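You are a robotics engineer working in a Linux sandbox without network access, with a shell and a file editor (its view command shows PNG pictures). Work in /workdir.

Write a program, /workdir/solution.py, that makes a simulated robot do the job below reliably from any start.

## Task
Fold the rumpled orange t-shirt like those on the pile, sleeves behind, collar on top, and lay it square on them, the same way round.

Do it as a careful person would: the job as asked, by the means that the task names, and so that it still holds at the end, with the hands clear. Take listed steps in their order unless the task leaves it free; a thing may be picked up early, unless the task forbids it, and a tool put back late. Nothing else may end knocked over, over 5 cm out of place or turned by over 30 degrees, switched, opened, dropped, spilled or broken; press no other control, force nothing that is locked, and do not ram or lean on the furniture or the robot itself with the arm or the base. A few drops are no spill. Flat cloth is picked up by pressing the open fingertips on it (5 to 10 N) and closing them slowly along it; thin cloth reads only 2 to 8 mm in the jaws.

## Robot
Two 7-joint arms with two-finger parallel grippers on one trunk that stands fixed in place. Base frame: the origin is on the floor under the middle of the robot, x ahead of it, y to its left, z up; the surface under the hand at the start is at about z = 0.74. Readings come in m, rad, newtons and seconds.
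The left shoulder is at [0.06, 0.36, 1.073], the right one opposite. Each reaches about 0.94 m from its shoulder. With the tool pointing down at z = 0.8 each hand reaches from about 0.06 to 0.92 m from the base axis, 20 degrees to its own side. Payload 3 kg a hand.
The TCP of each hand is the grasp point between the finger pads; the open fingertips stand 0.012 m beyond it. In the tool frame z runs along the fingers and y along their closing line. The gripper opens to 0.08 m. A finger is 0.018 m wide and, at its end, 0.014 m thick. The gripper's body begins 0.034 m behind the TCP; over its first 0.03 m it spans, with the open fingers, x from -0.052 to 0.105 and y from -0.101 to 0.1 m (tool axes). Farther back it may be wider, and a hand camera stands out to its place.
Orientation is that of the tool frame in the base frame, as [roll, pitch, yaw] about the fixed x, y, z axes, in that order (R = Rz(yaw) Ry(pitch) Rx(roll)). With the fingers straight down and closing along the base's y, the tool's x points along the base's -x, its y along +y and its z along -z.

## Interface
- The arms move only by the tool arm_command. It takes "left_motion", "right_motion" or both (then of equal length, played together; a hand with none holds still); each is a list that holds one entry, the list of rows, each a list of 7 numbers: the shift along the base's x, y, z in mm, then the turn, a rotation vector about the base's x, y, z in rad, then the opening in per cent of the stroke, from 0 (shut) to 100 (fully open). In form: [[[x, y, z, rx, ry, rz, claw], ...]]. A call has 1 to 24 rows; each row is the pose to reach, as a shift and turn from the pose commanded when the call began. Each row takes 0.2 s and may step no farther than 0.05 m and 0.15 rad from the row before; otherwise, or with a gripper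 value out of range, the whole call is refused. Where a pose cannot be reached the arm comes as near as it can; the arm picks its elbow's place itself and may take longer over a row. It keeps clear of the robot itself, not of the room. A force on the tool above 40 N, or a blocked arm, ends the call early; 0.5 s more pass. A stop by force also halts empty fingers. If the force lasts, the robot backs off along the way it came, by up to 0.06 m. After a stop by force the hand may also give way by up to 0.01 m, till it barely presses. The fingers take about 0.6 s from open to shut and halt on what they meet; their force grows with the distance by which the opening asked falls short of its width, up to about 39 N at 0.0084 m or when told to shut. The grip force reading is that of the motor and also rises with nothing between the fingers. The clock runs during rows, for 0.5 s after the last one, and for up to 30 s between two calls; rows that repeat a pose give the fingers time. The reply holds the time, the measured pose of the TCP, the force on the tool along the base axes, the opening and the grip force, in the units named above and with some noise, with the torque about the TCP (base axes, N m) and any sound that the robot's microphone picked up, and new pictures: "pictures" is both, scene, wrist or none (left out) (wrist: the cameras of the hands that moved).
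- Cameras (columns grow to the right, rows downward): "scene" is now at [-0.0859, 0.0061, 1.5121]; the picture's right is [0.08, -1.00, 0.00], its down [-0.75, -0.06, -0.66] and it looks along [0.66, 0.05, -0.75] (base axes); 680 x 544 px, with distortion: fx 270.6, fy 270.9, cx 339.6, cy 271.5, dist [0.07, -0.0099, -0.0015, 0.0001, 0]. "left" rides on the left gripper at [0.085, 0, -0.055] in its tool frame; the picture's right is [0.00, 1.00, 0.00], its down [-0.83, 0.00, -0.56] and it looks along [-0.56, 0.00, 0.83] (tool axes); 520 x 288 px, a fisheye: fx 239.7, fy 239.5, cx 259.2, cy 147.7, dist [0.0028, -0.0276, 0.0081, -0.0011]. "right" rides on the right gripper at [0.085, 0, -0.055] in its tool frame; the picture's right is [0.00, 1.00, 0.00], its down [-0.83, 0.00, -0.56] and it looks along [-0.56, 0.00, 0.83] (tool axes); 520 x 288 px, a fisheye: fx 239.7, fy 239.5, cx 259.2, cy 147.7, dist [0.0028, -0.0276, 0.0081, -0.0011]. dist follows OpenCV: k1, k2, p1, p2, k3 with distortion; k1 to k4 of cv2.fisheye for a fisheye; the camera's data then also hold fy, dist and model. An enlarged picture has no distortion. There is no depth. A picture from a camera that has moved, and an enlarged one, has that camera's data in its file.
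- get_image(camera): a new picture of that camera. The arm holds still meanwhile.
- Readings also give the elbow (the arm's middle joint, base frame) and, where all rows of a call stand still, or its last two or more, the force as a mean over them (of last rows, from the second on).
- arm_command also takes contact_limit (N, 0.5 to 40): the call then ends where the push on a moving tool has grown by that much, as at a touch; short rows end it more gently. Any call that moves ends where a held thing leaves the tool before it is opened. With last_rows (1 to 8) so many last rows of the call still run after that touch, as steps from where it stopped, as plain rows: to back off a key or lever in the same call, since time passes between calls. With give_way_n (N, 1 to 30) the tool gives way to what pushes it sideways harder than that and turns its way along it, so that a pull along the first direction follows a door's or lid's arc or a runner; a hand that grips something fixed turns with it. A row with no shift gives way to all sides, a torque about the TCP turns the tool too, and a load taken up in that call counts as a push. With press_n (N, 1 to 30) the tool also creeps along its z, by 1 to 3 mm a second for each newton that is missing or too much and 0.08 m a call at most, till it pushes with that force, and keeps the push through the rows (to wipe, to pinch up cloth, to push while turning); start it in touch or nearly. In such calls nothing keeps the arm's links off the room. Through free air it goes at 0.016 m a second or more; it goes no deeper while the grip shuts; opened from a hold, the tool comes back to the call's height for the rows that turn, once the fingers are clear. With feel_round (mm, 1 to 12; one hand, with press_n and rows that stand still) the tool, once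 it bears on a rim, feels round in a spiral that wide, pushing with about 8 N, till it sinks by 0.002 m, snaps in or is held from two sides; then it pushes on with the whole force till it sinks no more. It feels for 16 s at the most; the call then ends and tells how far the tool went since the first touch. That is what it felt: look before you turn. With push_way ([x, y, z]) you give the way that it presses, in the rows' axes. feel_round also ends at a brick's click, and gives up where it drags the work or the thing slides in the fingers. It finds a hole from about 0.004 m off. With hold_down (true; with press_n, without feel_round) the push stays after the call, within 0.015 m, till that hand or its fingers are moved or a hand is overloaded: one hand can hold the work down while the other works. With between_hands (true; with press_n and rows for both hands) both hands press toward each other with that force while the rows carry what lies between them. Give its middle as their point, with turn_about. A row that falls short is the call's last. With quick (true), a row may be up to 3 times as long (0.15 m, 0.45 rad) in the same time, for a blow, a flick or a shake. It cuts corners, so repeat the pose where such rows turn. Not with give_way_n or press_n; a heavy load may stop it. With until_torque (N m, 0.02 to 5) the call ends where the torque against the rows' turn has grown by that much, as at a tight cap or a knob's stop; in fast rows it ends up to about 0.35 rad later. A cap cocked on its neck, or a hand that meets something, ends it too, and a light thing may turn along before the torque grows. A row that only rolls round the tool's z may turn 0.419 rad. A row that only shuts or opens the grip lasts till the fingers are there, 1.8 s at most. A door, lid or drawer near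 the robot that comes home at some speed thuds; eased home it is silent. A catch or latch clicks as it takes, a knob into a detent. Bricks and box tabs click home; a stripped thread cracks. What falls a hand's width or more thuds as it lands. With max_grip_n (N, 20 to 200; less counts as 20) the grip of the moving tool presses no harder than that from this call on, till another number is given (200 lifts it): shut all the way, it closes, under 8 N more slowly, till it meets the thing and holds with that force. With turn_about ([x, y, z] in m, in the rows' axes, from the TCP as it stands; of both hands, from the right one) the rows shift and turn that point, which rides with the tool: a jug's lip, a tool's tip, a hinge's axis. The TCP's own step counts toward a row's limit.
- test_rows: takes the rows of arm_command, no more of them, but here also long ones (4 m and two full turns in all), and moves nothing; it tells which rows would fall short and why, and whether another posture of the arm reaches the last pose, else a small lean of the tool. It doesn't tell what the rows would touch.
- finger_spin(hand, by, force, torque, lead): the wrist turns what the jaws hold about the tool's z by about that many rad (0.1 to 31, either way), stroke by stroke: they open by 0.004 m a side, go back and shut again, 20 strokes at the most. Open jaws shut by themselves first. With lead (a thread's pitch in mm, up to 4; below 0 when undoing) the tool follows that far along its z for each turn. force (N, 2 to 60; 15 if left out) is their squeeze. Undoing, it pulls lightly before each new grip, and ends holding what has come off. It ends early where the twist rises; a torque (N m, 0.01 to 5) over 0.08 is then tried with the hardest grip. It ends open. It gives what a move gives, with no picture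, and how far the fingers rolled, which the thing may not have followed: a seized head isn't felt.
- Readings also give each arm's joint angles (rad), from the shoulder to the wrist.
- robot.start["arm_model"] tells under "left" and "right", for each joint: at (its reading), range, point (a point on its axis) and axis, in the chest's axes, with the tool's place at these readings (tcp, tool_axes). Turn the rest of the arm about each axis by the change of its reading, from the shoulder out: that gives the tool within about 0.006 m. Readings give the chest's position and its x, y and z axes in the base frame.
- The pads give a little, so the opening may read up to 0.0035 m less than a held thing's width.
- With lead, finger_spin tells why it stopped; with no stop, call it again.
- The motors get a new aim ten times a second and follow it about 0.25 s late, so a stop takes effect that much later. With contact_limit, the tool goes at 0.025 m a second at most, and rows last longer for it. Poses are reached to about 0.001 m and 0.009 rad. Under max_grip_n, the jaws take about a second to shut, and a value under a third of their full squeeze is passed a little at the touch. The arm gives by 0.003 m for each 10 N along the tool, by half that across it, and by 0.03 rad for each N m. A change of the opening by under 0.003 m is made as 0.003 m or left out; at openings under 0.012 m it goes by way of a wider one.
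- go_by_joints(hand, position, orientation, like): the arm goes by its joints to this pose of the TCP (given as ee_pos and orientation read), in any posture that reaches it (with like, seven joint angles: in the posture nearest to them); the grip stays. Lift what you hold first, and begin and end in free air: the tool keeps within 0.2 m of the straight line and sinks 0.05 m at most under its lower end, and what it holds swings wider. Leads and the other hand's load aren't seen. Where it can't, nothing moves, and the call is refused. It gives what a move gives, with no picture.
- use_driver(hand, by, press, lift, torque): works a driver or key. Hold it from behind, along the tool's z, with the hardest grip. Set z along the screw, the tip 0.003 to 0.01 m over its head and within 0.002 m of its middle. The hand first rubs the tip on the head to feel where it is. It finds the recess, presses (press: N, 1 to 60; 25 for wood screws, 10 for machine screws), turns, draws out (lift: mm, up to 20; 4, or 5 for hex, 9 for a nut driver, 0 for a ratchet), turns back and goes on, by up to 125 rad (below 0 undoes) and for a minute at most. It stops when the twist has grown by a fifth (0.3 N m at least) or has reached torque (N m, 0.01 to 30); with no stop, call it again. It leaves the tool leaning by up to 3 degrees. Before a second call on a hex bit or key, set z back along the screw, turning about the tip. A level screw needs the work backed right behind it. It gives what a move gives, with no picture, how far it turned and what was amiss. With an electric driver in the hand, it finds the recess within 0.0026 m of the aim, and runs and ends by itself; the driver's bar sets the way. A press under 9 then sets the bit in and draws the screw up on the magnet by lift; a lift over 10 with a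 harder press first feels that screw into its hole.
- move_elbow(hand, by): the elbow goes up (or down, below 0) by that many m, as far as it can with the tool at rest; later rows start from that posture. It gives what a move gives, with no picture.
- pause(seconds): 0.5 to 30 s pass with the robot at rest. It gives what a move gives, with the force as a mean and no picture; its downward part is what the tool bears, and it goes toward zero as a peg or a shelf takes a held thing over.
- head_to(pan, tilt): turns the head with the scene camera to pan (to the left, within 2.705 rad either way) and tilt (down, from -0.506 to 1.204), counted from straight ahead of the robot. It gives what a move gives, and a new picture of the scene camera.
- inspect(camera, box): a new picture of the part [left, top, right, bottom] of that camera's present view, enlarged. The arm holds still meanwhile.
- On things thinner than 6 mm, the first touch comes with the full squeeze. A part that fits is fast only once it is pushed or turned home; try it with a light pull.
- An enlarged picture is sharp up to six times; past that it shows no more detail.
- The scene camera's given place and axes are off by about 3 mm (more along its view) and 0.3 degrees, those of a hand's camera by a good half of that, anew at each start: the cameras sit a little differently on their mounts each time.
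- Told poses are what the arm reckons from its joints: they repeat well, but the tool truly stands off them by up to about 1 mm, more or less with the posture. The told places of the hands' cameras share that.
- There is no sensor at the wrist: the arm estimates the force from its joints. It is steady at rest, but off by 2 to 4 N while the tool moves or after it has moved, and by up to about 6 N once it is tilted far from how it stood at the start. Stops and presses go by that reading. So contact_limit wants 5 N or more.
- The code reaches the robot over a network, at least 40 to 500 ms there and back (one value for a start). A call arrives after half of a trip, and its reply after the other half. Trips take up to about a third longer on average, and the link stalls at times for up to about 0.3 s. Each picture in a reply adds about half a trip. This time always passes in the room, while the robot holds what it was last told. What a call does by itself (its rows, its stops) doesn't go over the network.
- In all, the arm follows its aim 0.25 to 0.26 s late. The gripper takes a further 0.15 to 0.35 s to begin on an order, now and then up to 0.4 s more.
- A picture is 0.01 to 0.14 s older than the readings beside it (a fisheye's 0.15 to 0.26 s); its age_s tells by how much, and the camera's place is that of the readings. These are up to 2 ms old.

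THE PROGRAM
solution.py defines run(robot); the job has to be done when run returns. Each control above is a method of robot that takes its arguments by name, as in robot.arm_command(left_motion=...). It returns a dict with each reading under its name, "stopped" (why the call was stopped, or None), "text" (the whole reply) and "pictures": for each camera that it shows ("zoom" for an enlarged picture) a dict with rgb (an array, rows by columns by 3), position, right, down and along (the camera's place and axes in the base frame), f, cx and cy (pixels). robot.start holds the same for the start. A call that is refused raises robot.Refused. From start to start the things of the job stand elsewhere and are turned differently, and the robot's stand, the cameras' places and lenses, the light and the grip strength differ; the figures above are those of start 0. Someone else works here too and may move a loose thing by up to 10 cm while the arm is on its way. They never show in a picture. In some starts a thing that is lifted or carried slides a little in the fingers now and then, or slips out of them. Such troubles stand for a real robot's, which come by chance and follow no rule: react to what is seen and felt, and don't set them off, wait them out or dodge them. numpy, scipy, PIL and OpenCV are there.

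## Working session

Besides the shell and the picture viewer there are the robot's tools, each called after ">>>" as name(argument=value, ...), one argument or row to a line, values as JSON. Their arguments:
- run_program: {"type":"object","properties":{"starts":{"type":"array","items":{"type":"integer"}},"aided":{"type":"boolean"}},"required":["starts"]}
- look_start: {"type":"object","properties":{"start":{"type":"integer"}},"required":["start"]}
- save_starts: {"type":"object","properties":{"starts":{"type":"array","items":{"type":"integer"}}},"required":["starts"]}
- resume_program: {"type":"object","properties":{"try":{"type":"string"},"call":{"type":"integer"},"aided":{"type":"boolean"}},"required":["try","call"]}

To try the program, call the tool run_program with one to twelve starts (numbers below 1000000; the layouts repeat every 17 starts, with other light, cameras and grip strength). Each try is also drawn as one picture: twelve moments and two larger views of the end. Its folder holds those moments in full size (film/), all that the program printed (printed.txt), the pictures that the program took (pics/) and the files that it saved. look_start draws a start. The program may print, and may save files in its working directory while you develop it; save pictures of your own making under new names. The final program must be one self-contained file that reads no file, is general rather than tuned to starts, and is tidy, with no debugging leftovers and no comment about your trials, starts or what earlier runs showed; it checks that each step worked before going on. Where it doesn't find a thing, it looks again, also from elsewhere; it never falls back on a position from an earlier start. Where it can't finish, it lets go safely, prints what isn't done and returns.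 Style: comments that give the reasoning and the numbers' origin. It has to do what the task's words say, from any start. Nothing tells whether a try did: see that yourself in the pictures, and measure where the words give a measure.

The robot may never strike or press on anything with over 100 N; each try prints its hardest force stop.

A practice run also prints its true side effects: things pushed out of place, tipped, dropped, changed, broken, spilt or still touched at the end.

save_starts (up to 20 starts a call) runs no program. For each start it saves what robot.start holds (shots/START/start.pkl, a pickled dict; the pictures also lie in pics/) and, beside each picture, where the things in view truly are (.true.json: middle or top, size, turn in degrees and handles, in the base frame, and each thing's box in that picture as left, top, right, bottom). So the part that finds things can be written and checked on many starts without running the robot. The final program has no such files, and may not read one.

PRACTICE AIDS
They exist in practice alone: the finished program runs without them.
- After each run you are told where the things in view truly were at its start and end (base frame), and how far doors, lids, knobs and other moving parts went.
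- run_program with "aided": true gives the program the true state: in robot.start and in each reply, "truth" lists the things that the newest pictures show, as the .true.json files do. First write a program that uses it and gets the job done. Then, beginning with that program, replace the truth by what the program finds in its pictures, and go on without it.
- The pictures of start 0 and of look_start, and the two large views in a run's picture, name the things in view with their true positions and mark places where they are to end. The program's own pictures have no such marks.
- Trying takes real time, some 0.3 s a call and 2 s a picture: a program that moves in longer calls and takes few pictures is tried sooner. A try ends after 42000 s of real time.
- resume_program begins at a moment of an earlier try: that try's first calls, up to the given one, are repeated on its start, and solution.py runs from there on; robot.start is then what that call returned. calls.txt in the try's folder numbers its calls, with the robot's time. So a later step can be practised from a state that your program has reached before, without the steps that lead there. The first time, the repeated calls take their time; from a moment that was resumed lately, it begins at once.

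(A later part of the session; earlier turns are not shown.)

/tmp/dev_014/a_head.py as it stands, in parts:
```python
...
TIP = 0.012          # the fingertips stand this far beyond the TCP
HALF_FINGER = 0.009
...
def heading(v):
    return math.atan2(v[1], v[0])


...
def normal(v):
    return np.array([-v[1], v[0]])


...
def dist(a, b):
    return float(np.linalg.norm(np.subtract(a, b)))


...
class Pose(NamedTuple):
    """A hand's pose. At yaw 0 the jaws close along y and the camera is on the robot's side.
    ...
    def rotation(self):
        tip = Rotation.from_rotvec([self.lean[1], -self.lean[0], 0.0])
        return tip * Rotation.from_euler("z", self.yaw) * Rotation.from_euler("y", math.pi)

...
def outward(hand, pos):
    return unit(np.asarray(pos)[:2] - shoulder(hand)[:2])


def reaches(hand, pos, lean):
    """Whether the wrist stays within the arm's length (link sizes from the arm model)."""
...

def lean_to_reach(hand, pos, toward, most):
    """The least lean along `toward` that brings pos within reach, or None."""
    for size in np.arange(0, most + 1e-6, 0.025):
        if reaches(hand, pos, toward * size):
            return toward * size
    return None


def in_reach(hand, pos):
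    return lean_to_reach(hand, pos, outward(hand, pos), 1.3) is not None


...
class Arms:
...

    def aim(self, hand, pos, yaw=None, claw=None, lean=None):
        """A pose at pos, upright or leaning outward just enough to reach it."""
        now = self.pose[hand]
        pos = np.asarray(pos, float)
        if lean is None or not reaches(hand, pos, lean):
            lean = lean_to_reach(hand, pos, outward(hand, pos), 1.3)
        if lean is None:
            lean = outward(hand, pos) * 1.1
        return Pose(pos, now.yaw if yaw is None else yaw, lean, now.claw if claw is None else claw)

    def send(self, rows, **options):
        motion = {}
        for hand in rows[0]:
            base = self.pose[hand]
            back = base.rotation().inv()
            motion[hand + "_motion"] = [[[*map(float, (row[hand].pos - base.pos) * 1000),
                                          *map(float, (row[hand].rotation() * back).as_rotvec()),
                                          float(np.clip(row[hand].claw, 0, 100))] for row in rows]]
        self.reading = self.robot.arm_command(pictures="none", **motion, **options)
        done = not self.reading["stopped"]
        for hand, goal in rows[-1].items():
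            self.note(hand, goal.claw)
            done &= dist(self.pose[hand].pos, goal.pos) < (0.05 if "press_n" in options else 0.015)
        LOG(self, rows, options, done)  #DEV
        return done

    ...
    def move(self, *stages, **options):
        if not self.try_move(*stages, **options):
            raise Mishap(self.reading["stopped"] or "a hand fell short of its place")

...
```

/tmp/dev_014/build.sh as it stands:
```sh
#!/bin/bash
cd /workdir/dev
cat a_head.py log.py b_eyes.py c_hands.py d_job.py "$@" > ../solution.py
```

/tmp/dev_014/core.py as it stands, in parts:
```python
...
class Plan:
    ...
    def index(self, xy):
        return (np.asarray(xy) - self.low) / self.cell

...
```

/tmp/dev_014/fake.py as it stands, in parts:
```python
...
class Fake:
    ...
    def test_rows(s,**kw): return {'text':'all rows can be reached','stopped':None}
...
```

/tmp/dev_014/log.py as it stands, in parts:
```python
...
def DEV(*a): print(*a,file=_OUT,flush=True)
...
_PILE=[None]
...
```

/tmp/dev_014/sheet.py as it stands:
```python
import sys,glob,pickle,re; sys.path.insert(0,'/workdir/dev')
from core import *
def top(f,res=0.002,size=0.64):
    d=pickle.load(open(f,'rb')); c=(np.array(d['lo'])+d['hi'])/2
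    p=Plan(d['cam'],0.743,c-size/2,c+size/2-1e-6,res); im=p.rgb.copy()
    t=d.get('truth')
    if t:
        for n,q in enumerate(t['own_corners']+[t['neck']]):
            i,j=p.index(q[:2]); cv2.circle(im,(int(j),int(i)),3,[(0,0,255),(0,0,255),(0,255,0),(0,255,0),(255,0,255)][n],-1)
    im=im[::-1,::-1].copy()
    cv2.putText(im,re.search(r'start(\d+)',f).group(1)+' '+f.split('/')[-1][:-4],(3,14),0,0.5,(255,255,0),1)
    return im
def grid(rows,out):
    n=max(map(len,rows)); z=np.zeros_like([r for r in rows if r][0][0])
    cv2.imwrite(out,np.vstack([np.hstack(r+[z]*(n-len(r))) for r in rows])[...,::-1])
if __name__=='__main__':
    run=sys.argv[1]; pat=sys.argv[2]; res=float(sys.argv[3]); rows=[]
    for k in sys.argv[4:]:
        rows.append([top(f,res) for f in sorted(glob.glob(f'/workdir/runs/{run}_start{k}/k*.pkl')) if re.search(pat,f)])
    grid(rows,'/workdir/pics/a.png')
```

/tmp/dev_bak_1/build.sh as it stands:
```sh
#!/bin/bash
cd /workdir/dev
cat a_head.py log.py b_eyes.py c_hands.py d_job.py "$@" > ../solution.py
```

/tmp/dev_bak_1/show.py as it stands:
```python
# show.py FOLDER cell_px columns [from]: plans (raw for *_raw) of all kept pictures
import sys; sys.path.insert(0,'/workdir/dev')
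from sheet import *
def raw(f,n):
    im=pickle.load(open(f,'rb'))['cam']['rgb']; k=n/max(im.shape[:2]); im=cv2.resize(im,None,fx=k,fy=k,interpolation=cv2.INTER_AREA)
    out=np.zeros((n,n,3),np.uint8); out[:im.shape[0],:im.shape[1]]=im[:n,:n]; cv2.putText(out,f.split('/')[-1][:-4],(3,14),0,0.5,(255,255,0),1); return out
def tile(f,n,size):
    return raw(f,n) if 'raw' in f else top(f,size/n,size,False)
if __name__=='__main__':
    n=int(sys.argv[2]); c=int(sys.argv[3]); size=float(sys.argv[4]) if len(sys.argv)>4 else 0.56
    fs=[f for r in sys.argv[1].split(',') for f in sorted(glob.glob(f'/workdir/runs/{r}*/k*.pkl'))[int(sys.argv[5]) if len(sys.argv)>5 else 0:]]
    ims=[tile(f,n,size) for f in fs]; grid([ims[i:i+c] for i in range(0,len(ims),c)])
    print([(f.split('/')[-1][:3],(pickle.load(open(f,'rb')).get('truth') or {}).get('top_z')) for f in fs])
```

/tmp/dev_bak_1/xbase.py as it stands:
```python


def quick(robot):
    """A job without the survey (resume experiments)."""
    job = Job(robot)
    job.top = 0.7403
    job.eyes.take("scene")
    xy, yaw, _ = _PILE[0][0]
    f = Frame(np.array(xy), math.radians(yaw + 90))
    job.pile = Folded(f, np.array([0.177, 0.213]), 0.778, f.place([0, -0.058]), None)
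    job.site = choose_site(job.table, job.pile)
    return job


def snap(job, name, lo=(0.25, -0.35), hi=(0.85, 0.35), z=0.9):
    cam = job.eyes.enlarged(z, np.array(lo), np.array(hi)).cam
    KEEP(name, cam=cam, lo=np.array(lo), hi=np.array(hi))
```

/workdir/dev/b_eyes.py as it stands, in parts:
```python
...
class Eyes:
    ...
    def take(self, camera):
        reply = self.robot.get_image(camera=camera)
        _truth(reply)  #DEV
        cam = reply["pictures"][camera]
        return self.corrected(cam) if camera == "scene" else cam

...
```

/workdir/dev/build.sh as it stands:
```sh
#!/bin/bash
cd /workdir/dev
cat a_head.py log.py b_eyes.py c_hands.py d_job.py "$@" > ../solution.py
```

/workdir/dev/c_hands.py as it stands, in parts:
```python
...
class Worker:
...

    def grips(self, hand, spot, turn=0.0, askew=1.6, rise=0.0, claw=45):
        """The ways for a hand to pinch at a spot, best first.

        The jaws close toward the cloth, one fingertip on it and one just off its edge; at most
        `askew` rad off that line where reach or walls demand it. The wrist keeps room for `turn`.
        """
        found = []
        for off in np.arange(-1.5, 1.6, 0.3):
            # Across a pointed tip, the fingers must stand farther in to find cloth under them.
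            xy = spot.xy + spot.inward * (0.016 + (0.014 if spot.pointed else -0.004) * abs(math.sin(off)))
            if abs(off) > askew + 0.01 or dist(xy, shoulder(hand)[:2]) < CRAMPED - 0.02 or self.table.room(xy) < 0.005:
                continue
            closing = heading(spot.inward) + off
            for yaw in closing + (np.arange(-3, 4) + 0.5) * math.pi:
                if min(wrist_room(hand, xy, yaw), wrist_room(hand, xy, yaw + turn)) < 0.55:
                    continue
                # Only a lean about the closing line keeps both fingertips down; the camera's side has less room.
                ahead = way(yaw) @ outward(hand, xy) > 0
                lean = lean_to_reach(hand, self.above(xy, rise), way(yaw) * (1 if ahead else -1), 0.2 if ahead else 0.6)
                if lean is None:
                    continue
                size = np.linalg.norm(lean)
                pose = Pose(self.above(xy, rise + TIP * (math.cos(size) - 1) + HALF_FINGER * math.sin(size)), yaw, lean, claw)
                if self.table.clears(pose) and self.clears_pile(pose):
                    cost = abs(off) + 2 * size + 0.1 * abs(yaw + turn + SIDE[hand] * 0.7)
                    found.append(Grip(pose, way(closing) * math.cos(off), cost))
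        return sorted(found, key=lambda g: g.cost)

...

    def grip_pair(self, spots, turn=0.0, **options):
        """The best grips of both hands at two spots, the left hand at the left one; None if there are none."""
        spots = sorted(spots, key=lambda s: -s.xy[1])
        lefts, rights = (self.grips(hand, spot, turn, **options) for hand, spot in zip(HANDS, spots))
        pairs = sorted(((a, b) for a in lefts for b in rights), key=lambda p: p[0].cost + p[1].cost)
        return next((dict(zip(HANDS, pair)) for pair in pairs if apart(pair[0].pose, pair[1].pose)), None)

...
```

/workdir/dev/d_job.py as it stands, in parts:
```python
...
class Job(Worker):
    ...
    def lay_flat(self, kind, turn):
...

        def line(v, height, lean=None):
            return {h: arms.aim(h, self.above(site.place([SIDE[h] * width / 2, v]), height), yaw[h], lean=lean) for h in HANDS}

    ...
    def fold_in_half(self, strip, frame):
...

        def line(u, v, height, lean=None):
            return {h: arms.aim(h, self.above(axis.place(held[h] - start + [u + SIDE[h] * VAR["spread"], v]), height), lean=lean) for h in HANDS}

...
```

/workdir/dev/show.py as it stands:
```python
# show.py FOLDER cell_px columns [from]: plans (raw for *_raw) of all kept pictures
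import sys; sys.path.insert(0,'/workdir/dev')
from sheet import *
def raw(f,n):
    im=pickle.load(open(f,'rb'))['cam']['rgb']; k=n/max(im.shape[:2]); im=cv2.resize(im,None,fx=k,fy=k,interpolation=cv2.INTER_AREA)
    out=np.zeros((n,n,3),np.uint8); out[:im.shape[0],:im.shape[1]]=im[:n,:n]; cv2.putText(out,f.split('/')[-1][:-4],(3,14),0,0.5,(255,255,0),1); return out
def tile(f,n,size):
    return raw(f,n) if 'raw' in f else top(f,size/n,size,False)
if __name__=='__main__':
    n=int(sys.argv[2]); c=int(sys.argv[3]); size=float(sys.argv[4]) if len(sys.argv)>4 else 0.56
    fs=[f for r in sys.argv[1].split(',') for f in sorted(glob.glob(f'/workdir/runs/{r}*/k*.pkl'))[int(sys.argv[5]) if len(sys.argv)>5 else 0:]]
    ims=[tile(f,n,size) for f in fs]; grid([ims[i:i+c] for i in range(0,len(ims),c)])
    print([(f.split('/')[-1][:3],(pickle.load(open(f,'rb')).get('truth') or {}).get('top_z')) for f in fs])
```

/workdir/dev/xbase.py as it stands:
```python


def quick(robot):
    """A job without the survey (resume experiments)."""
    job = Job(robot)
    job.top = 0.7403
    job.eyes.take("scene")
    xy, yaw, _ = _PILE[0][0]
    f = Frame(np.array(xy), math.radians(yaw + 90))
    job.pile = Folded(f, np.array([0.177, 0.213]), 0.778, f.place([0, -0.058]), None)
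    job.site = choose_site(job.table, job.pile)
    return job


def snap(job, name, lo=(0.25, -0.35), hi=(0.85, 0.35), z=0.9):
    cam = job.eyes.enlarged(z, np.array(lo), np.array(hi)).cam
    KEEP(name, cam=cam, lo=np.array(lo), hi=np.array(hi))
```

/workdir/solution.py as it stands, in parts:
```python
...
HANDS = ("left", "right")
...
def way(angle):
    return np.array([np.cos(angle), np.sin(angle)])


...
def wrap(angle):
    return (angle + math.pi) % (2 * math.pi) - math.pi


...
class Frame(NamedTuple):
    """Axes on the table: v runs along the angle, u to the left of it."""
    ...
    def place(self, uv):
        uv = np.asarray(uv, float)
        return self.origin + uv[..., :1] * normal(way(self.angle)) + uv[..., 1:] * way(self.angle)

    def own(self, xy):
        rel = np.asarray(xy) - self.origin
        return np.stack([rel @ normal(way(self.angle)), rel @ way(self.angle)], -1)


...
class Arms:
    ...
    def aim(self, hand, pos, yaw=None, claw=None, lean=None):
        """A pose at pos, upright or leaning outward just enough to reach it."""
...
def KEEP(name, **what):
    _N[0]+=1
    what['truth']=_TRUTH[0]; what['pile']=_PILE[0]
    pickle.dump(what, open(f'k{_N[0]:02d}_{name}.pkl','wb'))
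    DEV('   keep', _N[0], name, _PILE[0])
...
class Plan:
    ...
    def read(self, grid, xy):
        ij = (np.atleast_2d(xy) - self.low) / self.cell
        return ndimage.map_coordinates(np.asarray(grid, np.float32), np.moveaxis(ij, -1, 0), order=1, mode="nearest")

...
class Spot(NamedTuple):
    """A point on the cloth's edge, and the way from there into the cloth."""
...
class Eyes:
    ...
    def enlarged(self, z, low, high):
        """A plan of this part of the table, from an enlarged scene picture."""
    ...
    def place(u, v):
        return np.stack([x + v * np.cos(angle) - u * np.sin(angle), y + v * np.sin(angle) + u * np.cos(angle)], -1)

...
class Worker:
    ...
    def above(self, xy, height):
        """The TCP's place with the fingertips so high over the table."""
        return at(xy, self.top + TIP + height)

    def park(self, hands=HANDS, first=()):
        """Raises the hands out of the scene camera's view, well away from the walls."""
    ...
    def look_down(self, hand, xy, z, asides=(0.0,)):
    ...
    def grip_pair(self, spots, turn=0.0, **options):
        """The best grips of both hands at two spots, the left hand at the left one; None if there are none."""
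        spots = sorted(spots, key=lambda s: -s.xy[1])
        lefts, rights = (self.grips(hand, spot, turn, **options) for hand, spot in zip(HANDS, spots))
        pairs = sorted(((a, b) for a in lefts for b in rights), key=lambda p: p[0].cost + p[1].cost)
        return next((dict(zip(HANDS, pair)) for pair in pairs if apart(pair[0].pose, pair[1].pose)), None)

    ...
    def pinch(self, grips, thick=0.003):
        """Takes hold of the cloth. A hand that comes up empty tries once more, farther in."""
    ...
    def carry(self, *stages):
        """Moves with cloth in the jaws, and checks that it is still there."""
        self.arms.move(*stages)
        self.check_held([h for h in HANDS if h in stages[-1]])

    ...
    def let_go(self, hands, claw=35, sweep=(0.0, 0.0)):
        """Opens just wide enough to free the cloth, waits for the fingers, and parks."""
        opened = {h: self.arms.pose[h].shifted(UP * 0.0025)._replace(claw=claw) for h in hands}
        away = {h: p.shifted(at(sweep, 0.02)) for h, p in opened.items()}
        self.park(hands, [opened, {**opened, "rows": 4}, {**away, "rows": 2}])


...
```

View /workdir/pics/a.png

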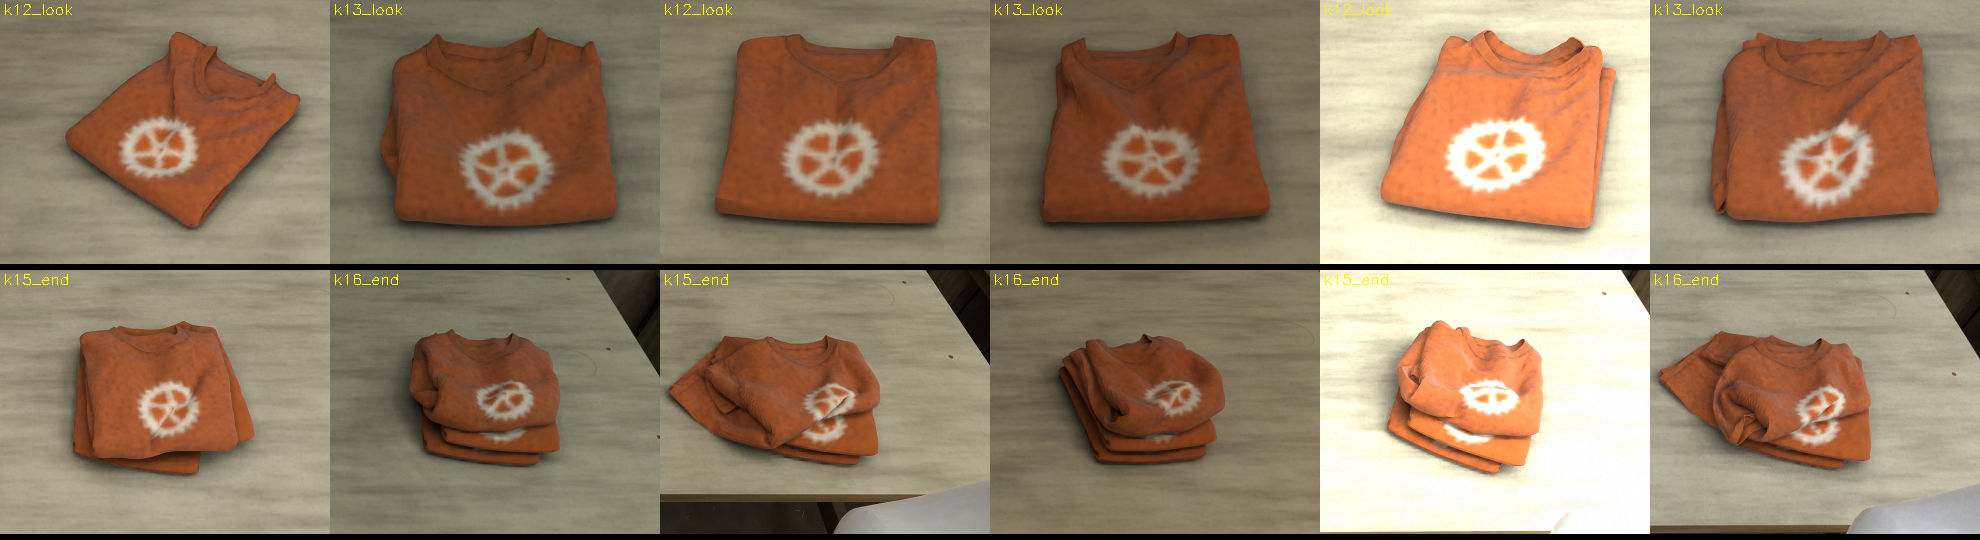

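```bash
cd /workdir/dev; cat > x2.py <<'E'


def finish(job, frame=None):
    c = job.pile.frame.origin
    job.park()
    KEEP("raw", cam=job.eyes.enlarged(0.79, c - 0.15, c + 0.15).cam)
    cam = job.look_down("right", c, 0.8)[0]
    KEEP("folded", cam=cam, lo=c - 0.2, hi=c + 0.2)


def two_hands(job, pk, size, end):
    """end=-1: fold end, +1: collar end"""
    arms, pile = job.arms, job.pile.frame
    turn = wrap(pile.angle - pk.angle)
    spots = [Spot(pk.place([u, end * (size[1] / 2 - (0.012 if end > 0 else 0))]), -end * way(pk.angle), False) for u in (0.066, -0.066)]
    job.pinch(job.grip_pair(spots, turn, askew=0.3, claw=60), 0.012)
    held = {h: pk.own(arms.pose[h].pos[:2]) for h in HANDS}
    yaw = {h: arms.pose[h].yaw for h in HANDS}
    P = job.pile.top - job.top

    def line(f, v, height, lean=0.0):
        return {h: arms.aim(h, job.above(f.place([held[h][0], end * v]), height), yaw[h] + wrap(f.angle - pk.angle), lean=-end * way(f.angle) * lean) for h in HANDS}
    job.carry(line(pk, 0.07, 0.06), line(pk, 0.02, 0.14), line(pk, -0.05, 0.2), line(pk, -0.07, 0.27))
    job.carry(line(pile, -0.13, P + 0.22), line(pile, -0.13, P + 0.195))
    c = pile.origin
    KEEP("raw", cam=job.eyes.enlarged(0.88, c - 0.2, c + 0.2).cam)
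    job.carry(line(pile, -0.03, P + 0.125, 0.2))
    KEEP("raw", cam=job.eyes.enlarged(0.85, c - 0.2, c + 0.2).cam)
    job.carry(line(pile, 0.045, P + 0.06, 0.35), line(pile, 0.085, P + 0.018, 0.35))
    job.let_go(HANDS, 45, sweep=end * way(pile.angle) * 0.03)


def run(robot):
    job = quick(robot)
    pk, size = Frame(np.array([0.515, 0.136]), math.radians(-36)), (0.183, 0.204)
    job.park()
    EXP(job, pk, size)
    finish(job)
E
cat > v.py <<'E'


def EXP(job, pk, size):
    two_hands(job, pk, size, -1)
E
./build.sh xbase.py x2.py v.py; python -c "import ast;ast.parse(open('/workdir/solution.py').read())"
```

```text
(no output)
```

>>> resume_program(
  try="017_start6",
  call=96,
  aided=true,
)

```text
start 6: the program crashed; ended at 193 s after 2 calls; force stops 0; side effects: none; picture: runs/018_start6/film.png
truly, at the start (base frame, m): orange t-shirt middle [0.478, 0.159, 0.768], its own corners (two of the hem, then the upper outer ends) [[0.469, 0.095, 0.742], [0.552, 0.135, 0.742], [0.575, 0.169, 0.741], [0.403, 0.105, 0.741]], the middle of its top edge [0.485, 0.261, 0.742], 20% lying open; folded orange t-shirt middle [0.465, -0.196, 0.771], turned -99.0 degrees; folded orange t-shirt middle [0.463, -0.198, 0.75], turned -102.0 degrees
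truly, at the end (base frame, m): orange t-shirt middle [0.511, 0.14, 0.755], its own corners (two of the hem, then the upper outer ends) [[0.589, 0.105, 0.75], [0.577, 0.079, 0.756], [0.488, 0.087, 0.752], [0.532, 0.194, 0.749]], the middle of its top edge [0.598, 0.079, 0.748], 27% lying open
Traceback (most recent call last):
  File "solution.py", line 1202, in run
    job = quick(robot)
  File "solution.py", line 1159, in quick
    xy, yaw, _ = _PILE[0][0]
                 ~~~~~~~~^^^
TypeError: 'NoneType' object is not subscriptable
```

```bash
cd /workdir/dev; sed -i 's/    job.eyes.take("scene")/    job.park()\n    job.eyes.take("scene")/; s/xy, yaw, _ = _PILE\[0\]\[0\]/xy, yaw, _ = _PILE[0][0]; DEV(_PILE[0])/' xbase.py; sed -i 's/p=\[(t\[.centre.\]\[:2\],t\[.yaw.\],t\[.tilt.\]) for t in rep.get(.truth.,\[\]) or \[\] if/p=[(t["centre"][:2],t["yaw"],t["tilt"]) for t in sorted(rep.get("truth",[]) or [],key=lambda t:-t["centre"][2]) if/' log.py; grep -n "p=\[" log.py; ./build.sh xbase.py x2.py v.py
```

```text
7:    p=[(t["centre"][:2],t["yaw"],t["tilt"]) for t in sorted(rep.get("truth",[]) or [],key=lambda t:-t["centre"][2]) if 'yaw' in t and 'folded' in t['name']]
```

>>> resume_program(
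  try="017_start6",
  call=96,
  aided=true,
)

```text
start 6: the program crashed; ended at 203 s after 4 calls; force stops 0; side effects: none; picture: runs/019_start6/film.png
truly, at the start (base frame, m): orange t-shirt middle [0.478, 0.159, 0.768], its own corners (two of the hem, then the upper outer ends) [[0.469, 0.095, 0.742], [0.552, 0.135, 0.742], [0.575, 0.169, 0.741], [0.403, 0.105, 0.741]], the middle of its top edge [0.485, 0.261, 0.742], 20% lying open; folded orange t-shirt middle [0.465, -0.196, 0.771], turned -99.0 degrees; folded orange t-shirt middle [0.463, -0.198, 0.75], turned -102.0 degrees
truly, at the end (base frame, m): orange t-shirt middle [0.511, 0.14, 0.755], its own corners (two of the hem, then the upper outer ends) [[0.589, 0.105, 0.75], [0.577, 0.079, 0.756], [0.488, 0.087, 0.752], [0.532, 0.194, 0.749]], the middle of its top edge [0.598, 0.079, 0.748], 27% lying open; folded orange t-shirt middle [0.465, -0.196, 0.771], turned -99.0 degrees; folded orange t-shirt middle [0.463, -0.198, 0.75], turned -102.0 degrees
Traceback (most recent call last):
  File "solution.py", line 1206, in run
    EXP(job, pk, size)
    ~~~^^^^^^^^^^^^^^^
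  File "solution.py", line 1211, in EXP
    two_hands(job, pk, size, -1)
    ~~~~~~~~~^^^^^^^^^^^^^^^^^^^
  File "solution.py", line 1185, in two_hands
    job.pinch(job.grip_pair(spots, turn, askew=0.3, claw=60), 0.012)
    ~~~~~~~~~^^^^^^^^^^^^^^^^^^^^^^^^^^^^^^^^^^^^^^^^^^^^^^^^^^^^^^^
  File "solution.py", line 806, in pinch
    self.close_on(grips, thick, {h: arms.aim(h, p.pos, p.yaw, p.claw, p.lean) for h, p in high.items()})
    ~~~~~~~~~~~~~^^^^^^^^^^^^^^^^^^^^^^^^^^^^^^^^^^^^^^^^^^^^^^^^^^^^^^^^^^^^^^^^^^^^^^^^^^^^^^^^^^^^^^^
  File "solution.py", line 821, in close_on
    arms.move(approach, over(thick + 0.025), {**over(thick + 0.004), "rows": 2})
    ~~~~~~~~~^^^^^^^^^^^^^^^^^^^^^^^^^^^^^^^^^^^^^^^^^^^^^^^^^^^^^^^^^^^^^^^^^^^
  File "solution.py", line 243, in move
    raise Mishap(self.reading["stopped"] or "a hand fell short of its place")
<run_path>.Mishap: stopped in row 13 (left hand): the arm was blocked (arm near the other arm); the commanded pose is now the measured one
```

```bash
cd /workdir/dev; sed -i 's/size, -1)/size, 1)/' v.py; ./build.sh xbase.py x2.py v.py
```

```text
(no output)
```

>>> resume_program(
  try="017_start6",
  call=96,
  aided=true,
)

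```text
start 6: the program crashed; ended at 217 s after 11 calls; force stops 0; side effects: club tee is still touched; picture: runs/020_start6/film.png
truly, at the start (base frame, m): orange t-shirt middle [0.478, 0.159, 0.768], its own corners (two of the hem, then the upper outer ends) [[0.469, 0.095, 0.742], [0.552, 0.135, 0.742], [0.575, 0.169, 0.741], [0.403, 0.105, 0.741]], the middle of its top edge [0.485, 0.261, 0.742], 20% lying open; folded orange t-shirt middle [0.465, -0.196, 0.771], turned -99.0 degrees; folded orange t-shirt middle [0.463, -0.198, 0.75], turned -102.0 degrees
truly, at the end (base frame, m): orange t-shirt middle [0.377, -0.182, 0.859], its own corners (two of the hem, then the upper outer ends) [[0.397, -0.163, 0.936], [0.399, -0.201, 0.923], [0.379, -0.242, 0.864], [0.393, -0.123, 0.842]], the middle of its top edge [0.41, -0.185, 0.926], 12% lying open; folded orange t-shirt middle [0.465, -0.196, 0.771], turned -99.0 degrees; folded orange t-shirt middle [0.463, -0.198, 0.75], turned -102.0 degrees
Traceback (most recent call last):
  File "solution.py", line 1206, in run
    EXP(job, pk, size)
    ~~~^^^^^^^^^^^^^^^
  File "solution.py", line 1211, in EXP
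    two_hands(job, pk, size, 1)
    ~~~~~~~~~^^^^^^^^^^^^^^^^^^
  File "solution.py", line 1196, in two_hands
    job.carry(line(pile, -0.03, P + 0.125, 0.2))
    ~~~~~~~~~^^^^^^^^^^^^^^^^^^^^^^^^^^^^^^^^^^^
  File "solution.py", line 835, in carry
    self.arms.move(*stages)
    ~~~~~~~~~~~~~~^^^^^^^^^
  File "solution.py", line 243, in move
    raise Mishap(self.reading["stopped"] or "a hand fell short of its place")
<run_path>.Mishap: a hand fell short of its place
```

```bash
cd /workdir; python dev/show.py 019,020 380 4 0.34
```

```text
[('k01', 1.002)]
```

View /workdir/pics/a.png

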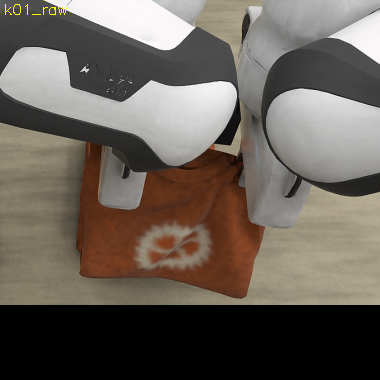

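```bash
cd /workdir; for r in 019 020; do grep -v "^      T" runs/${r}_start6/full.txt | tail -4 | sed 's/F=\[[^]]*\]//g' | cut -c1-520; done
```

```text
[([0.465, -0.196], -99.0, 0), ([0.463, -0.198], -102.0, 0)]
site 0.365 0.25 -0.6 0.158
[16s t=203.0] 17 rows  NOT DONE | l [0.4894, 0.2508, 0.8992] err=131 yaw=-2.20 lean=0.00  gap=0.0482 g=0.1 q=[0.1, 0.0, 0.1, 2.6, -0.0, 0.6, -1.8] | r [0.4179, 0.0945, 0.8986] err=136 yaw=0.94 lean=0.00  gap=0.0465 g=0.1 q=[0.8, 0.3, 0.1, 2.1, -0.1, 0.7, 0.0]
   !! stopped in row 13 (left hand): the arm was blocked (arm near the other arm); the commanded pose is now the measured one | stops so far: 1 / stopped in row 13 (left hand): the arm was blocked (arm near the other arm); the commanded pose is now the measured one
[240s t=213.3] 10 rows   | l [0.3469, -0.1108, 0.985] err=0 yaw=-1.72 lean=0.00  gap=0.0053 g=34.1 q=[-1.1, -0.2, 2.1, 2.2, 0.2, 0.9, -0.9] | r [0.3264, -0.2391, 0.9852] err=0 yaw=1.41 lean=0.00  gap=0.007 g=21.7 q=[0.6, -0.7, -0.2, 3.0, -0.2, 0.9, -0.8]
   keep 1 raw [([0.465, -0.196], -99.0, 0), ([0.463, -0.198], -102.0, 0)]
[355s t=217.3] 3 rows  NOT DONE | l [0.3956, -0.1179, 0.9504] err=62 yaw=-1.72 lean=0.20  gap=0.0053 g=33.8 q=[-1.9, -0.3, 2.8, 2.0, 0.2, 0.9, -0.9] | r [0.3915, -0.2497, 0.9385] err=41 yaw=1.41 lean=0.20  gap=0.007 g=21.9 q=[1.4, -0.7, -1.1, 2.7, -0.7, 1.0, -0.6]
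   !! None | left hand out of reach, approached as far as the arm can: row 2 (row 2: the arm would meet the other arm; short by 0.022 m and 0.035 rad)
```

View /workdir/runs/020_start6/film.png

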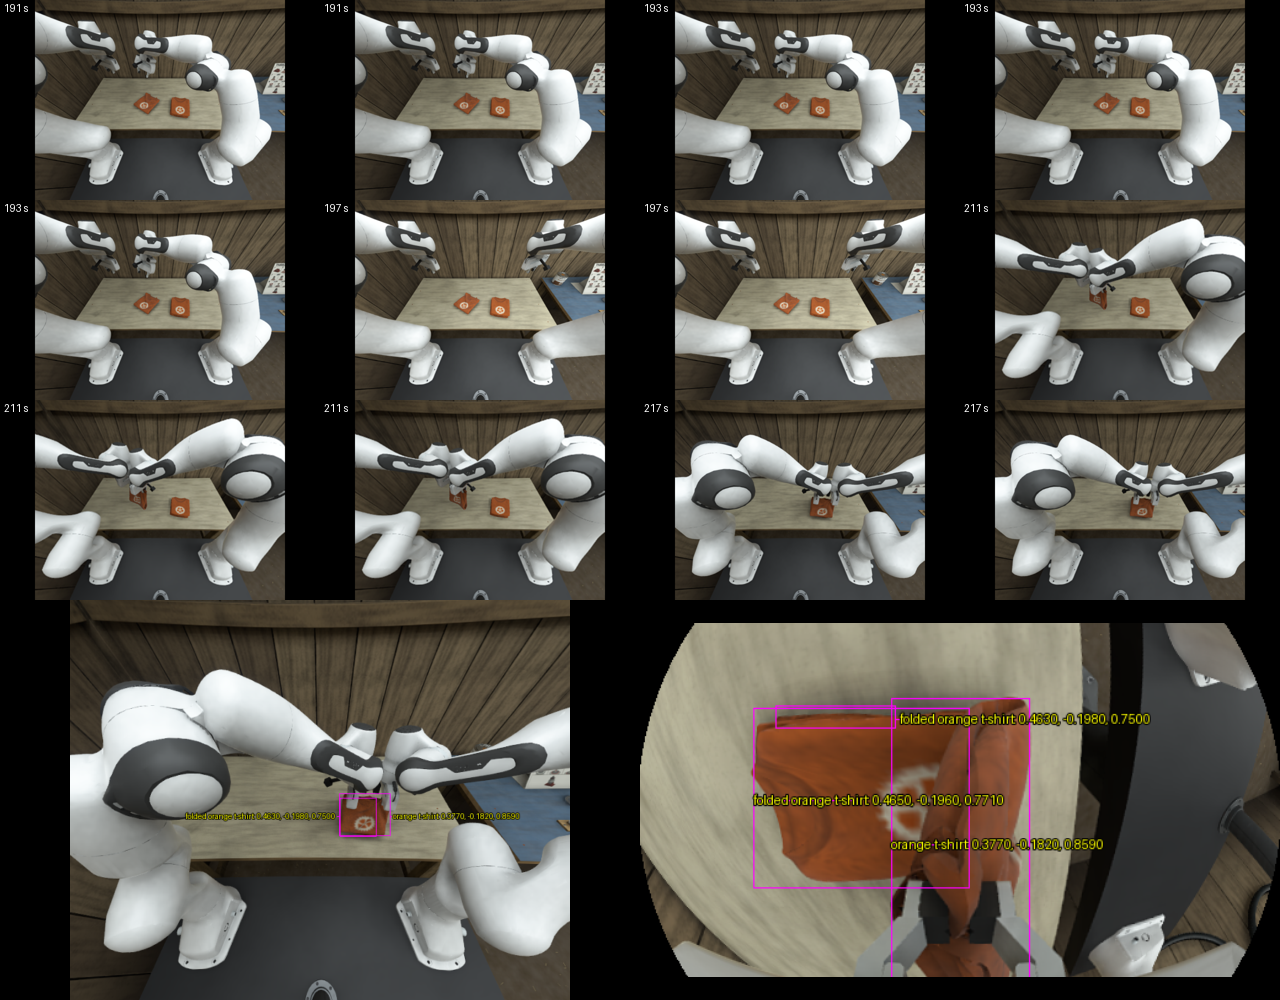

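```bash
cd /workdir/dev; python - <<'E'
s=open('a_head.py').read()
old=s[s.index("def lean_to_reach"):s.index("def in_reach")]
s=s.replace(old,'''def lean_to_reach(hand, pos, toward, most, lean=(0.0, 0.0)):
    """The lean with the least added along `toward` that brings pos within reach, or None."""
    for size in np.arange(0, most + 1e-6, 0.025):
        if reaches(hand, pos, lean + toward * size):
            return lean + toward * size
    return None


''')
old=s[s.index("    def aim(self"):s.index("    def send(self")]
s=s.replace(old,'''    def aim(self, hand, pos, yaw=None, claw=None, lean=(0.0, 0.0)):
        """A pose at pos, leaning as asked and then outward just enough to reach it."""
        now = self.pose[hand]
        pos = np.asarray(pos, float)
        lean = lean_to_reach(hand, pos, outward(hand, pos), 1.3, lean)
        if lean is None:
            lean = outward(hand, pos) * 1.1
        return Pose(pos, now.yaw if yaw is None else yaw, lean, now.claw if claw is None else claw)

''')
open('a_head.py','w').write(s)
s=open('c_hands.py').read()
s=s.replace("def grips(self, hand, spot, turn=0.0, askew=1.6, rise=0.0, claw=45):","def grips(self, hand, spot, turn=0.0, askew=1.6, rise=0.0, claw=45, splay=0.0):")
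s=s.replace('''                ahead = way(yaw) @ outward(hand, xy) > 0
                lean = lean_to_reach(hand, self.above(xy, rise), way(yaw) * (1 if ahead else -1), 0.2 if ahead else 0.6)
''','''                ahead = splay or way(yaw) @ outward(hand, xy) > 0
                lean = lean_to_reach(hand, self.above(xy, rise), way(yaw) * (1 if ahead else -1),
                                     0.25 - splay if ahead else 0.6, way(yaw) * splay)
''')
open('c_hands.py','w').write(s)
s=open('d_job.py').read()
s=s.replace("def line(v, height, lean=None):","def line(v, height, lean=(0.0, 0.0)):").replace("def line(u, v, height, lean=None):","def line(u, v, height, lean=(0.0, 0.0)):")
open('d_job.py','w').write(s)
E
cat > x2.py <<'E'


def finish(job, name="end"):
    c = job.pile.frame.origin
    job.park()
    KEEP("raw", cam=job.eyes.enlarged(0.79, c - 0.15, c + 0.15).cam)
    cam = job.look_down("right", c, 0.8)[0]
    KEEP("folded", cam=cam, lo=c - 0.2, hi=c + 0.2)
    job.park()


def slide(job, goal, side):
    arms, hand, start = job.arms, "right", job.pile.frame
    turn, chord = wrap(goal.angle - start.angle), goal.origin - start.origin
    slant = wrap(heading(chord) - turn / 2 - start.angle - side * math.pi / 2)
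    half = 0.0945
    v = side * (half * math.tan(slant) + 0.08**2 * turn / np.linalg.norm(chord) / math.cos(slant))
    lean = 0.15 if side > 0 else 0.45
    DEV("slide", slant, v)

    def pose(share, back=0.0, height=0.0):
        gone = way(heading(chord) + turn * (share - 1) / 2) * np.linalg.norm(chord) * share * np.sinc(turn * share / 2 / math.pi) / np.sinc(turn / 2 / math.pi)
        f = Frame(start.origin + gone, start.angle + turn * share)
        xy = f.place([-side * (half + 0.012 + back), np.clip(v, -0.055, 0.055)])
        return {hand: Pose(job.above(xy, 0.003 + TIP * (math.cos(lean) - 1) + HALF_FINGER * math.sin(lean) + height), f.angle + math.pi / 2, side * normal(way(f.angle)) * lean, 100)}
    arms.move(pose(0, 0.025, 0.15), pose(0, 0.025, 0.03), {**pose(0, 0.025), "rows": 2})
    arms.move({**pose(0), "step": 0.012}, *({**pose(s), "step": 0.02} for s in np.linspace(0, 1, 9)[1:]), pose(1), pose(1, 0.025), pose(1, 0.025, 0.12))
    job.pile = job.pile._replace(frame=goal, print_at=goal.place(start.own(job.pile.print_at)))
    job.park([hand])
    job.eyes.take("scene")
    DEV("slid", goal, _PILE[0])


def two_hands(job, pk, size, end):
    """end=-1: fold end, +1: collar end"""
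    arms, pile = job.arms, job.pile.frame
    turn = wrap(pile.angle - pk.angle)
    spots = [Spot(pk.place([u, end * (size[1] / 2 - (0.012 if end > 0 else 0))]), -end * way(pk.angle), False) for u in (0.066, -0.066)]
    job.pinch(job.grip_pair(spots, turn, askew=0.3, claw=60, splay=0.2), 0.012)
    held = {h: pk.own(arms.pose[h].pos[:2]) for h in HANDS}
    yaw = {h: arms.pose[h].yaw for h in HANDS}
    P = job.pile.top - job.top

    def line(f, v, height, lean=0.0):
        y = {h: yaw[h] + wrap(f.angle - pk.angle) for h in HANDS}
        return {h: arms.aim(h, job.above(f.place([held[h][0], end * v]), height), y[h], lean=way(y[h]) * 0.2 - end * way(f.angle) * lean) for h in HANDS}
    job.carry(line(pk, 0.07, 0.06), line(pk, 0.02, 0.14), line(pk, -0.03, 0.2), line(pk, -0.03, 0.27))
    job.carry(line(pile, -0.12, P + 0.22), line(pile, -0.12, P + 0.195))
    c = pile.origin
    job.carry(line(pile, -0.03, P + 0.125, 0.2), line(pile, 0.045, P + 0.06, 0.35), line(pile, 0.085, P + 0.018, 0.35))
    job.let_go(HANDS, 45, sweep=end * way(pile.angle) * 0.03)


def run(robot):
    job = quick(robot)
    pk, size = Frame(np.array([0.515, 0.136]), math.radians(-36)), (0.183, 0.204)
    try:
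        EXP(job, pk, size)
    except Mishap as m:
        print(m)
E
cat > v.py <<'E'


def EXP(job, pk, size):
    home = job.pile.frame
    slide(job, Frame(np.array([0.525, -0.11]), math.radians(-22)), 1)
    xy, yaw, _ = _PILE[0][0]
    job.pile = job.pile._replace(frame=Frame(np.array(xy), math.radians(yaw + 90)))
    two_hands(job, pk, size, 1)
    finish(job)
    slide(job, home, -1)
    finish(job)
E
./build.sh xbase.py x2.py v.py
```

```text
(no output)
```

>>> resume_program(
  try="017_start6",
  call=96,
  aided=true,
)

```text
start 6: the program ran to its end; ended at 210 s after 8 calls; force stops 0; side effects: club pile was pushed out of place; picture: runs/021_start6/film.png
truly, at the start (base frame, m): orange t-shirt middle [0.478, 0.159, 0.768], its own corners (two of the hem, then the upper outer ends) [[0.469, 0.095, 0.742], [0.552, 0.135, 0.742], [0.575, 0.169, 0.741], [0.403, 0.105, 0.741]], the middle of its top edge [0.485, 0.261, 0.742], 20% lying open; folded orange t-shirt middle [0.465, -0.196, 0.771], turned -99.0 degrees; folded orange t-shirt middle [0.463, -0.198, 0.75], turned -102.0 degrees
truly, at the end (base frame, m): orange t-shirt middle [0.511, 0.14, 0.755], its own corners (two of the hem, then the upper outer ends) [[0.589, 0.105, 0.75], [0.577, 0.079, 0.756], [0.488, 0.087, 0.752], [0.532, 0.194, 0.749]], the middle of its top edge [0.598, 0.079, 0.748], 27% lying open; folded orange t-shirt middle [0.503, -0.107, 0.771], turned -110.0 degrees; folded orange t-shirt middle [0.498, -0.105, 0.75], turned -111.0 degrees
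the cloth is out of the hands' reach
```

```bash
cd /workdir; python dev/show.py 021 420 4 0.34; grep -v "^      T" runs/021_start6/full.txt | sed 's/F=\[[^]]*\]//g; s/ g=[0-9.]*//g' | cut -c1-290
```

```text
[14s t=197.7] 16 rows   | l [0.5499, 0.3798, 1.0999] err=0 yaw=-0.50 lean=0.00  gap=0.037 q=[-0.0, -0.2, -0.0, 2.2, -0.0, 1.1, -0.5] | r [0.5496, -0.3792, 1.1001] err=1 yaw=0.50 lean=0.00  gap=0.0356 q=[0.3, -0.2, -0.3, 2.2, -0.1, 1.1, -0.5]
[([0.465, -0.196], -99.0, 0), ([0.463, -0.198], -102.0, 0)]
site 0.365 0.25 -0.6 0.158
slide -0.33863743160165116 -0.04796501030536217
[22s t=201.6] 13 rows   | r [0.3974, -0.3181, 0.7566] err=0 yaw=1.41 lean=0.15  gap=0.0795 q=[0.8, 0.4, -0.4, 2.7, 1.5, 0.3, -2.5]
[31s t=205.5] 16 rows   | r [0.4316, -0.2136, 0.8766] err=0 yaw=1.19 lean=0.15  gap=0.0795 q=[1.1, -0.1, -0.8, 2.8, 0.2, 0.3, -1.0]
[37s t=208.0] 9 rows   | r [0.5498, -0.3799, 1.1005] err=0 yaw=0.50 lean=0.00  gap=0.0356 q=[0.7, -0.3, -0.7, 2.2, -0.2, 1.1, -0.4]
   untwist right [0.74, -0.265, -0.728, 2.208, -0.192, 1.14, -0.393] [-0.012, -0.194, -0.024, 2.211, -0.01, 1.122, -0.536]
slid Frame(origin=array([ 0.525, -0.11 ]), angle=-0.3839724354387525) [([0.503, -0.107], -110.0, 0), ([0.498, -0.105], -111.0, 0)]Traceback (most recent call last):
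  File "/workdir/dev/show.py", line 12, in <module>
    ims=[tile(f,n,size) for f in fs]; grid([ims[i:i+c] for i in range(0,len(ims),c)])
                                      ~~~~^^^^^^^^^^^^^^^^^^^^^^^^^^^^^^^^^^^^^^^^^^^
  File "/workdir/dev/sheet.py", line 20, in grid
    n=max(map(len,rows)); z=np.zeros_like([r for r in rows if r][0][0])
ValueError: max() iterable argument is empty
```

View /workdir/pics/a.png

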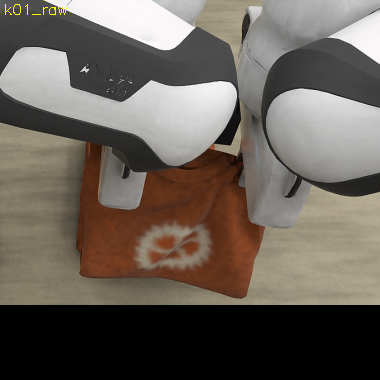

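```bash
cd /workdir/dev; python - <<'E'
s=open('c_hands.py').read()
s=s.replace('''    def grip_pair(self, spots, turn=0.0, **options):''','''    def grip_pair(self, spots, turn=0.0, splay=0.0, **options):''')
s=s.replace('''(self.grips(hand, spot, turn, **options) for hand, spot in zip(HANDS, spots))''','''(self.grips(hand, spot, turn, splay=lean, **options) for hand, spot, lean in zip(HANDS, spots, (splay, 0.0)))''')
open('c_hands.py','w').write(s)
s=open('x2.py').read()
old=s[s.index("def slide"):s.index("def two_hands")]
s=s.replace(old,'''def arc(start, length, turn):
    return Frame(start.origin + normal(way(start.angle + turn / 2)) * length * np.sinc(turn / 2 / math.pi), start.angle + turn)


def slide(job, goal, side):
    arms, hand, start = job.arms, "right", job.pile.frame
    length = dist(start.origin, goal.origin)
    curve = interpolate.CubicHermiteSpline([0, 1], [start.origin, goal.origin], [side * normal(way(f.angle)) * length for f in (start, goal)])
    half = 0.0945
    v = side * 0.08**2 * wrap(goal.angle - start.angle) / length
    lean = 0.15 if side > 0 else 0.45

    def pose(share, back=0.0, height=0.0):
        f = Frame(curve(share), heading(-side * normal(curve(share, 1))))
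        xy = f.place([-side * (half + 0.012 + back), v])
        return {hand: Pose(job.above(xy, 0.003 + TIP * (math.cos(lean) - 1) + HALF_FINGER * math.sin(lean) + height), f.angle + math.pi / 2, side * normal(way(f.angle)) * lean, 100)}
    arms.move(pose(0, 0.025, 0.15), pose(0, 0.025, 0.03), {**pose(0, 0.025), "rows": 2})
    arms.move({**pose(0), "step": 0.012}, *({**pose(s), "step": 0.02} for s in np.linspace(0, 1, 9)[1:]), pose(1), pose(1, 0.025), pose(1, 0.025, 0.12))
    job.pile = job.pile._replace(frame=goal, print_at=goal.place(start.own(job.pile.print_at)))
    job.park([hand])
    job.eyes.take("scene")
    DEV("slid", goal, _PILE[0])


''')
s=s.replace("claw=60, splay=0.2)","claw=60, splay=0.22)")
s=s.replace("lean=way(y[h]) * 0.2 - end","lean=way(y[h]) * (0.22 if h == 'left' else 0.1) - end")
s=s.replace("job.carry(line(pile, -0.12, P + 0.22), line(pile, -0.12, P + 0.195))","""stages = [line(pile, -0.105, P + 0.22, 0.2), line(pile, -0.105, P + 0.195, 0.2)]
    for far in (0, 0.5):
        rows = {h + "_motion": [[[*map(float, (st[h].pos + [far, 0, 0] - arms.pose[h].pos) * 1000), *map(float, (st[h].rotation() * arms.pose[h].rotation().inv()).as_rotvec()), 0] for st in stages]] for h in HANDS}
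        DEV({k: v for k, v in arms.robot.test_rows(**rows).items() if k != "truth"})
    job.carry(*stages)""")
open('x2.py','w').write(s)
s=open('v.py').read()
s=s.replace("Frame(np.array([0.525, -0.11]), math.radians(-22))","arc(home, 0.1, -0.3)")
open('v.py','w').write(s)
E
./build.sh xbase.py x2.py v.py
```

```text
(no output)
```

>>> resume_program(
  try="017_start6",
  call=96,
  aided=true,
)

```text
start 6: the program ran to its end; ended at 262 s after 31 calls; force stops 0; side effects: none; picture: runs/022_start6/film.png
truly, at the start (base frame, m): orange t-shirt middle [0.478, 0.159, 0.768], its own corners (two of the hem, then the upper outer ends) [[0.469, 0.095, 0.742], [0.552, 0.135, 0.742], [0.575, 0.169, 0.741], [0.403, 0.105, 0.741]], the middle of its top edge [0.485, 0.261, 0.742], 20% lying open; folded orange t-shirt middle [0.465, -0.196, 0.771], turned -99.0 degrees; folded orange t-shirt middle [0.463, -0.198, 0.75], turned -102.0 degrees
truly, at the end (base frame, m): orange t-shirt middle [0.471, -0.194, 0.796], its own corners (two of the hem, then the upper outer ends) [[0.553, -0.191, 0.795], [0.555, -0.222, 0.799], [0.476, -0.25, 0.791], [0.467, -0.134, 0.79]], the middle of its top edge [0.564, -0.213, 0.785], 26% lying open; folded orange t-shirt middle [0.465, -0.196, 0.771], turned -101.0 degrees; folded orange t-shirt middle [0.462, -0.201, 0.75], turned -102.0 degrees
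```

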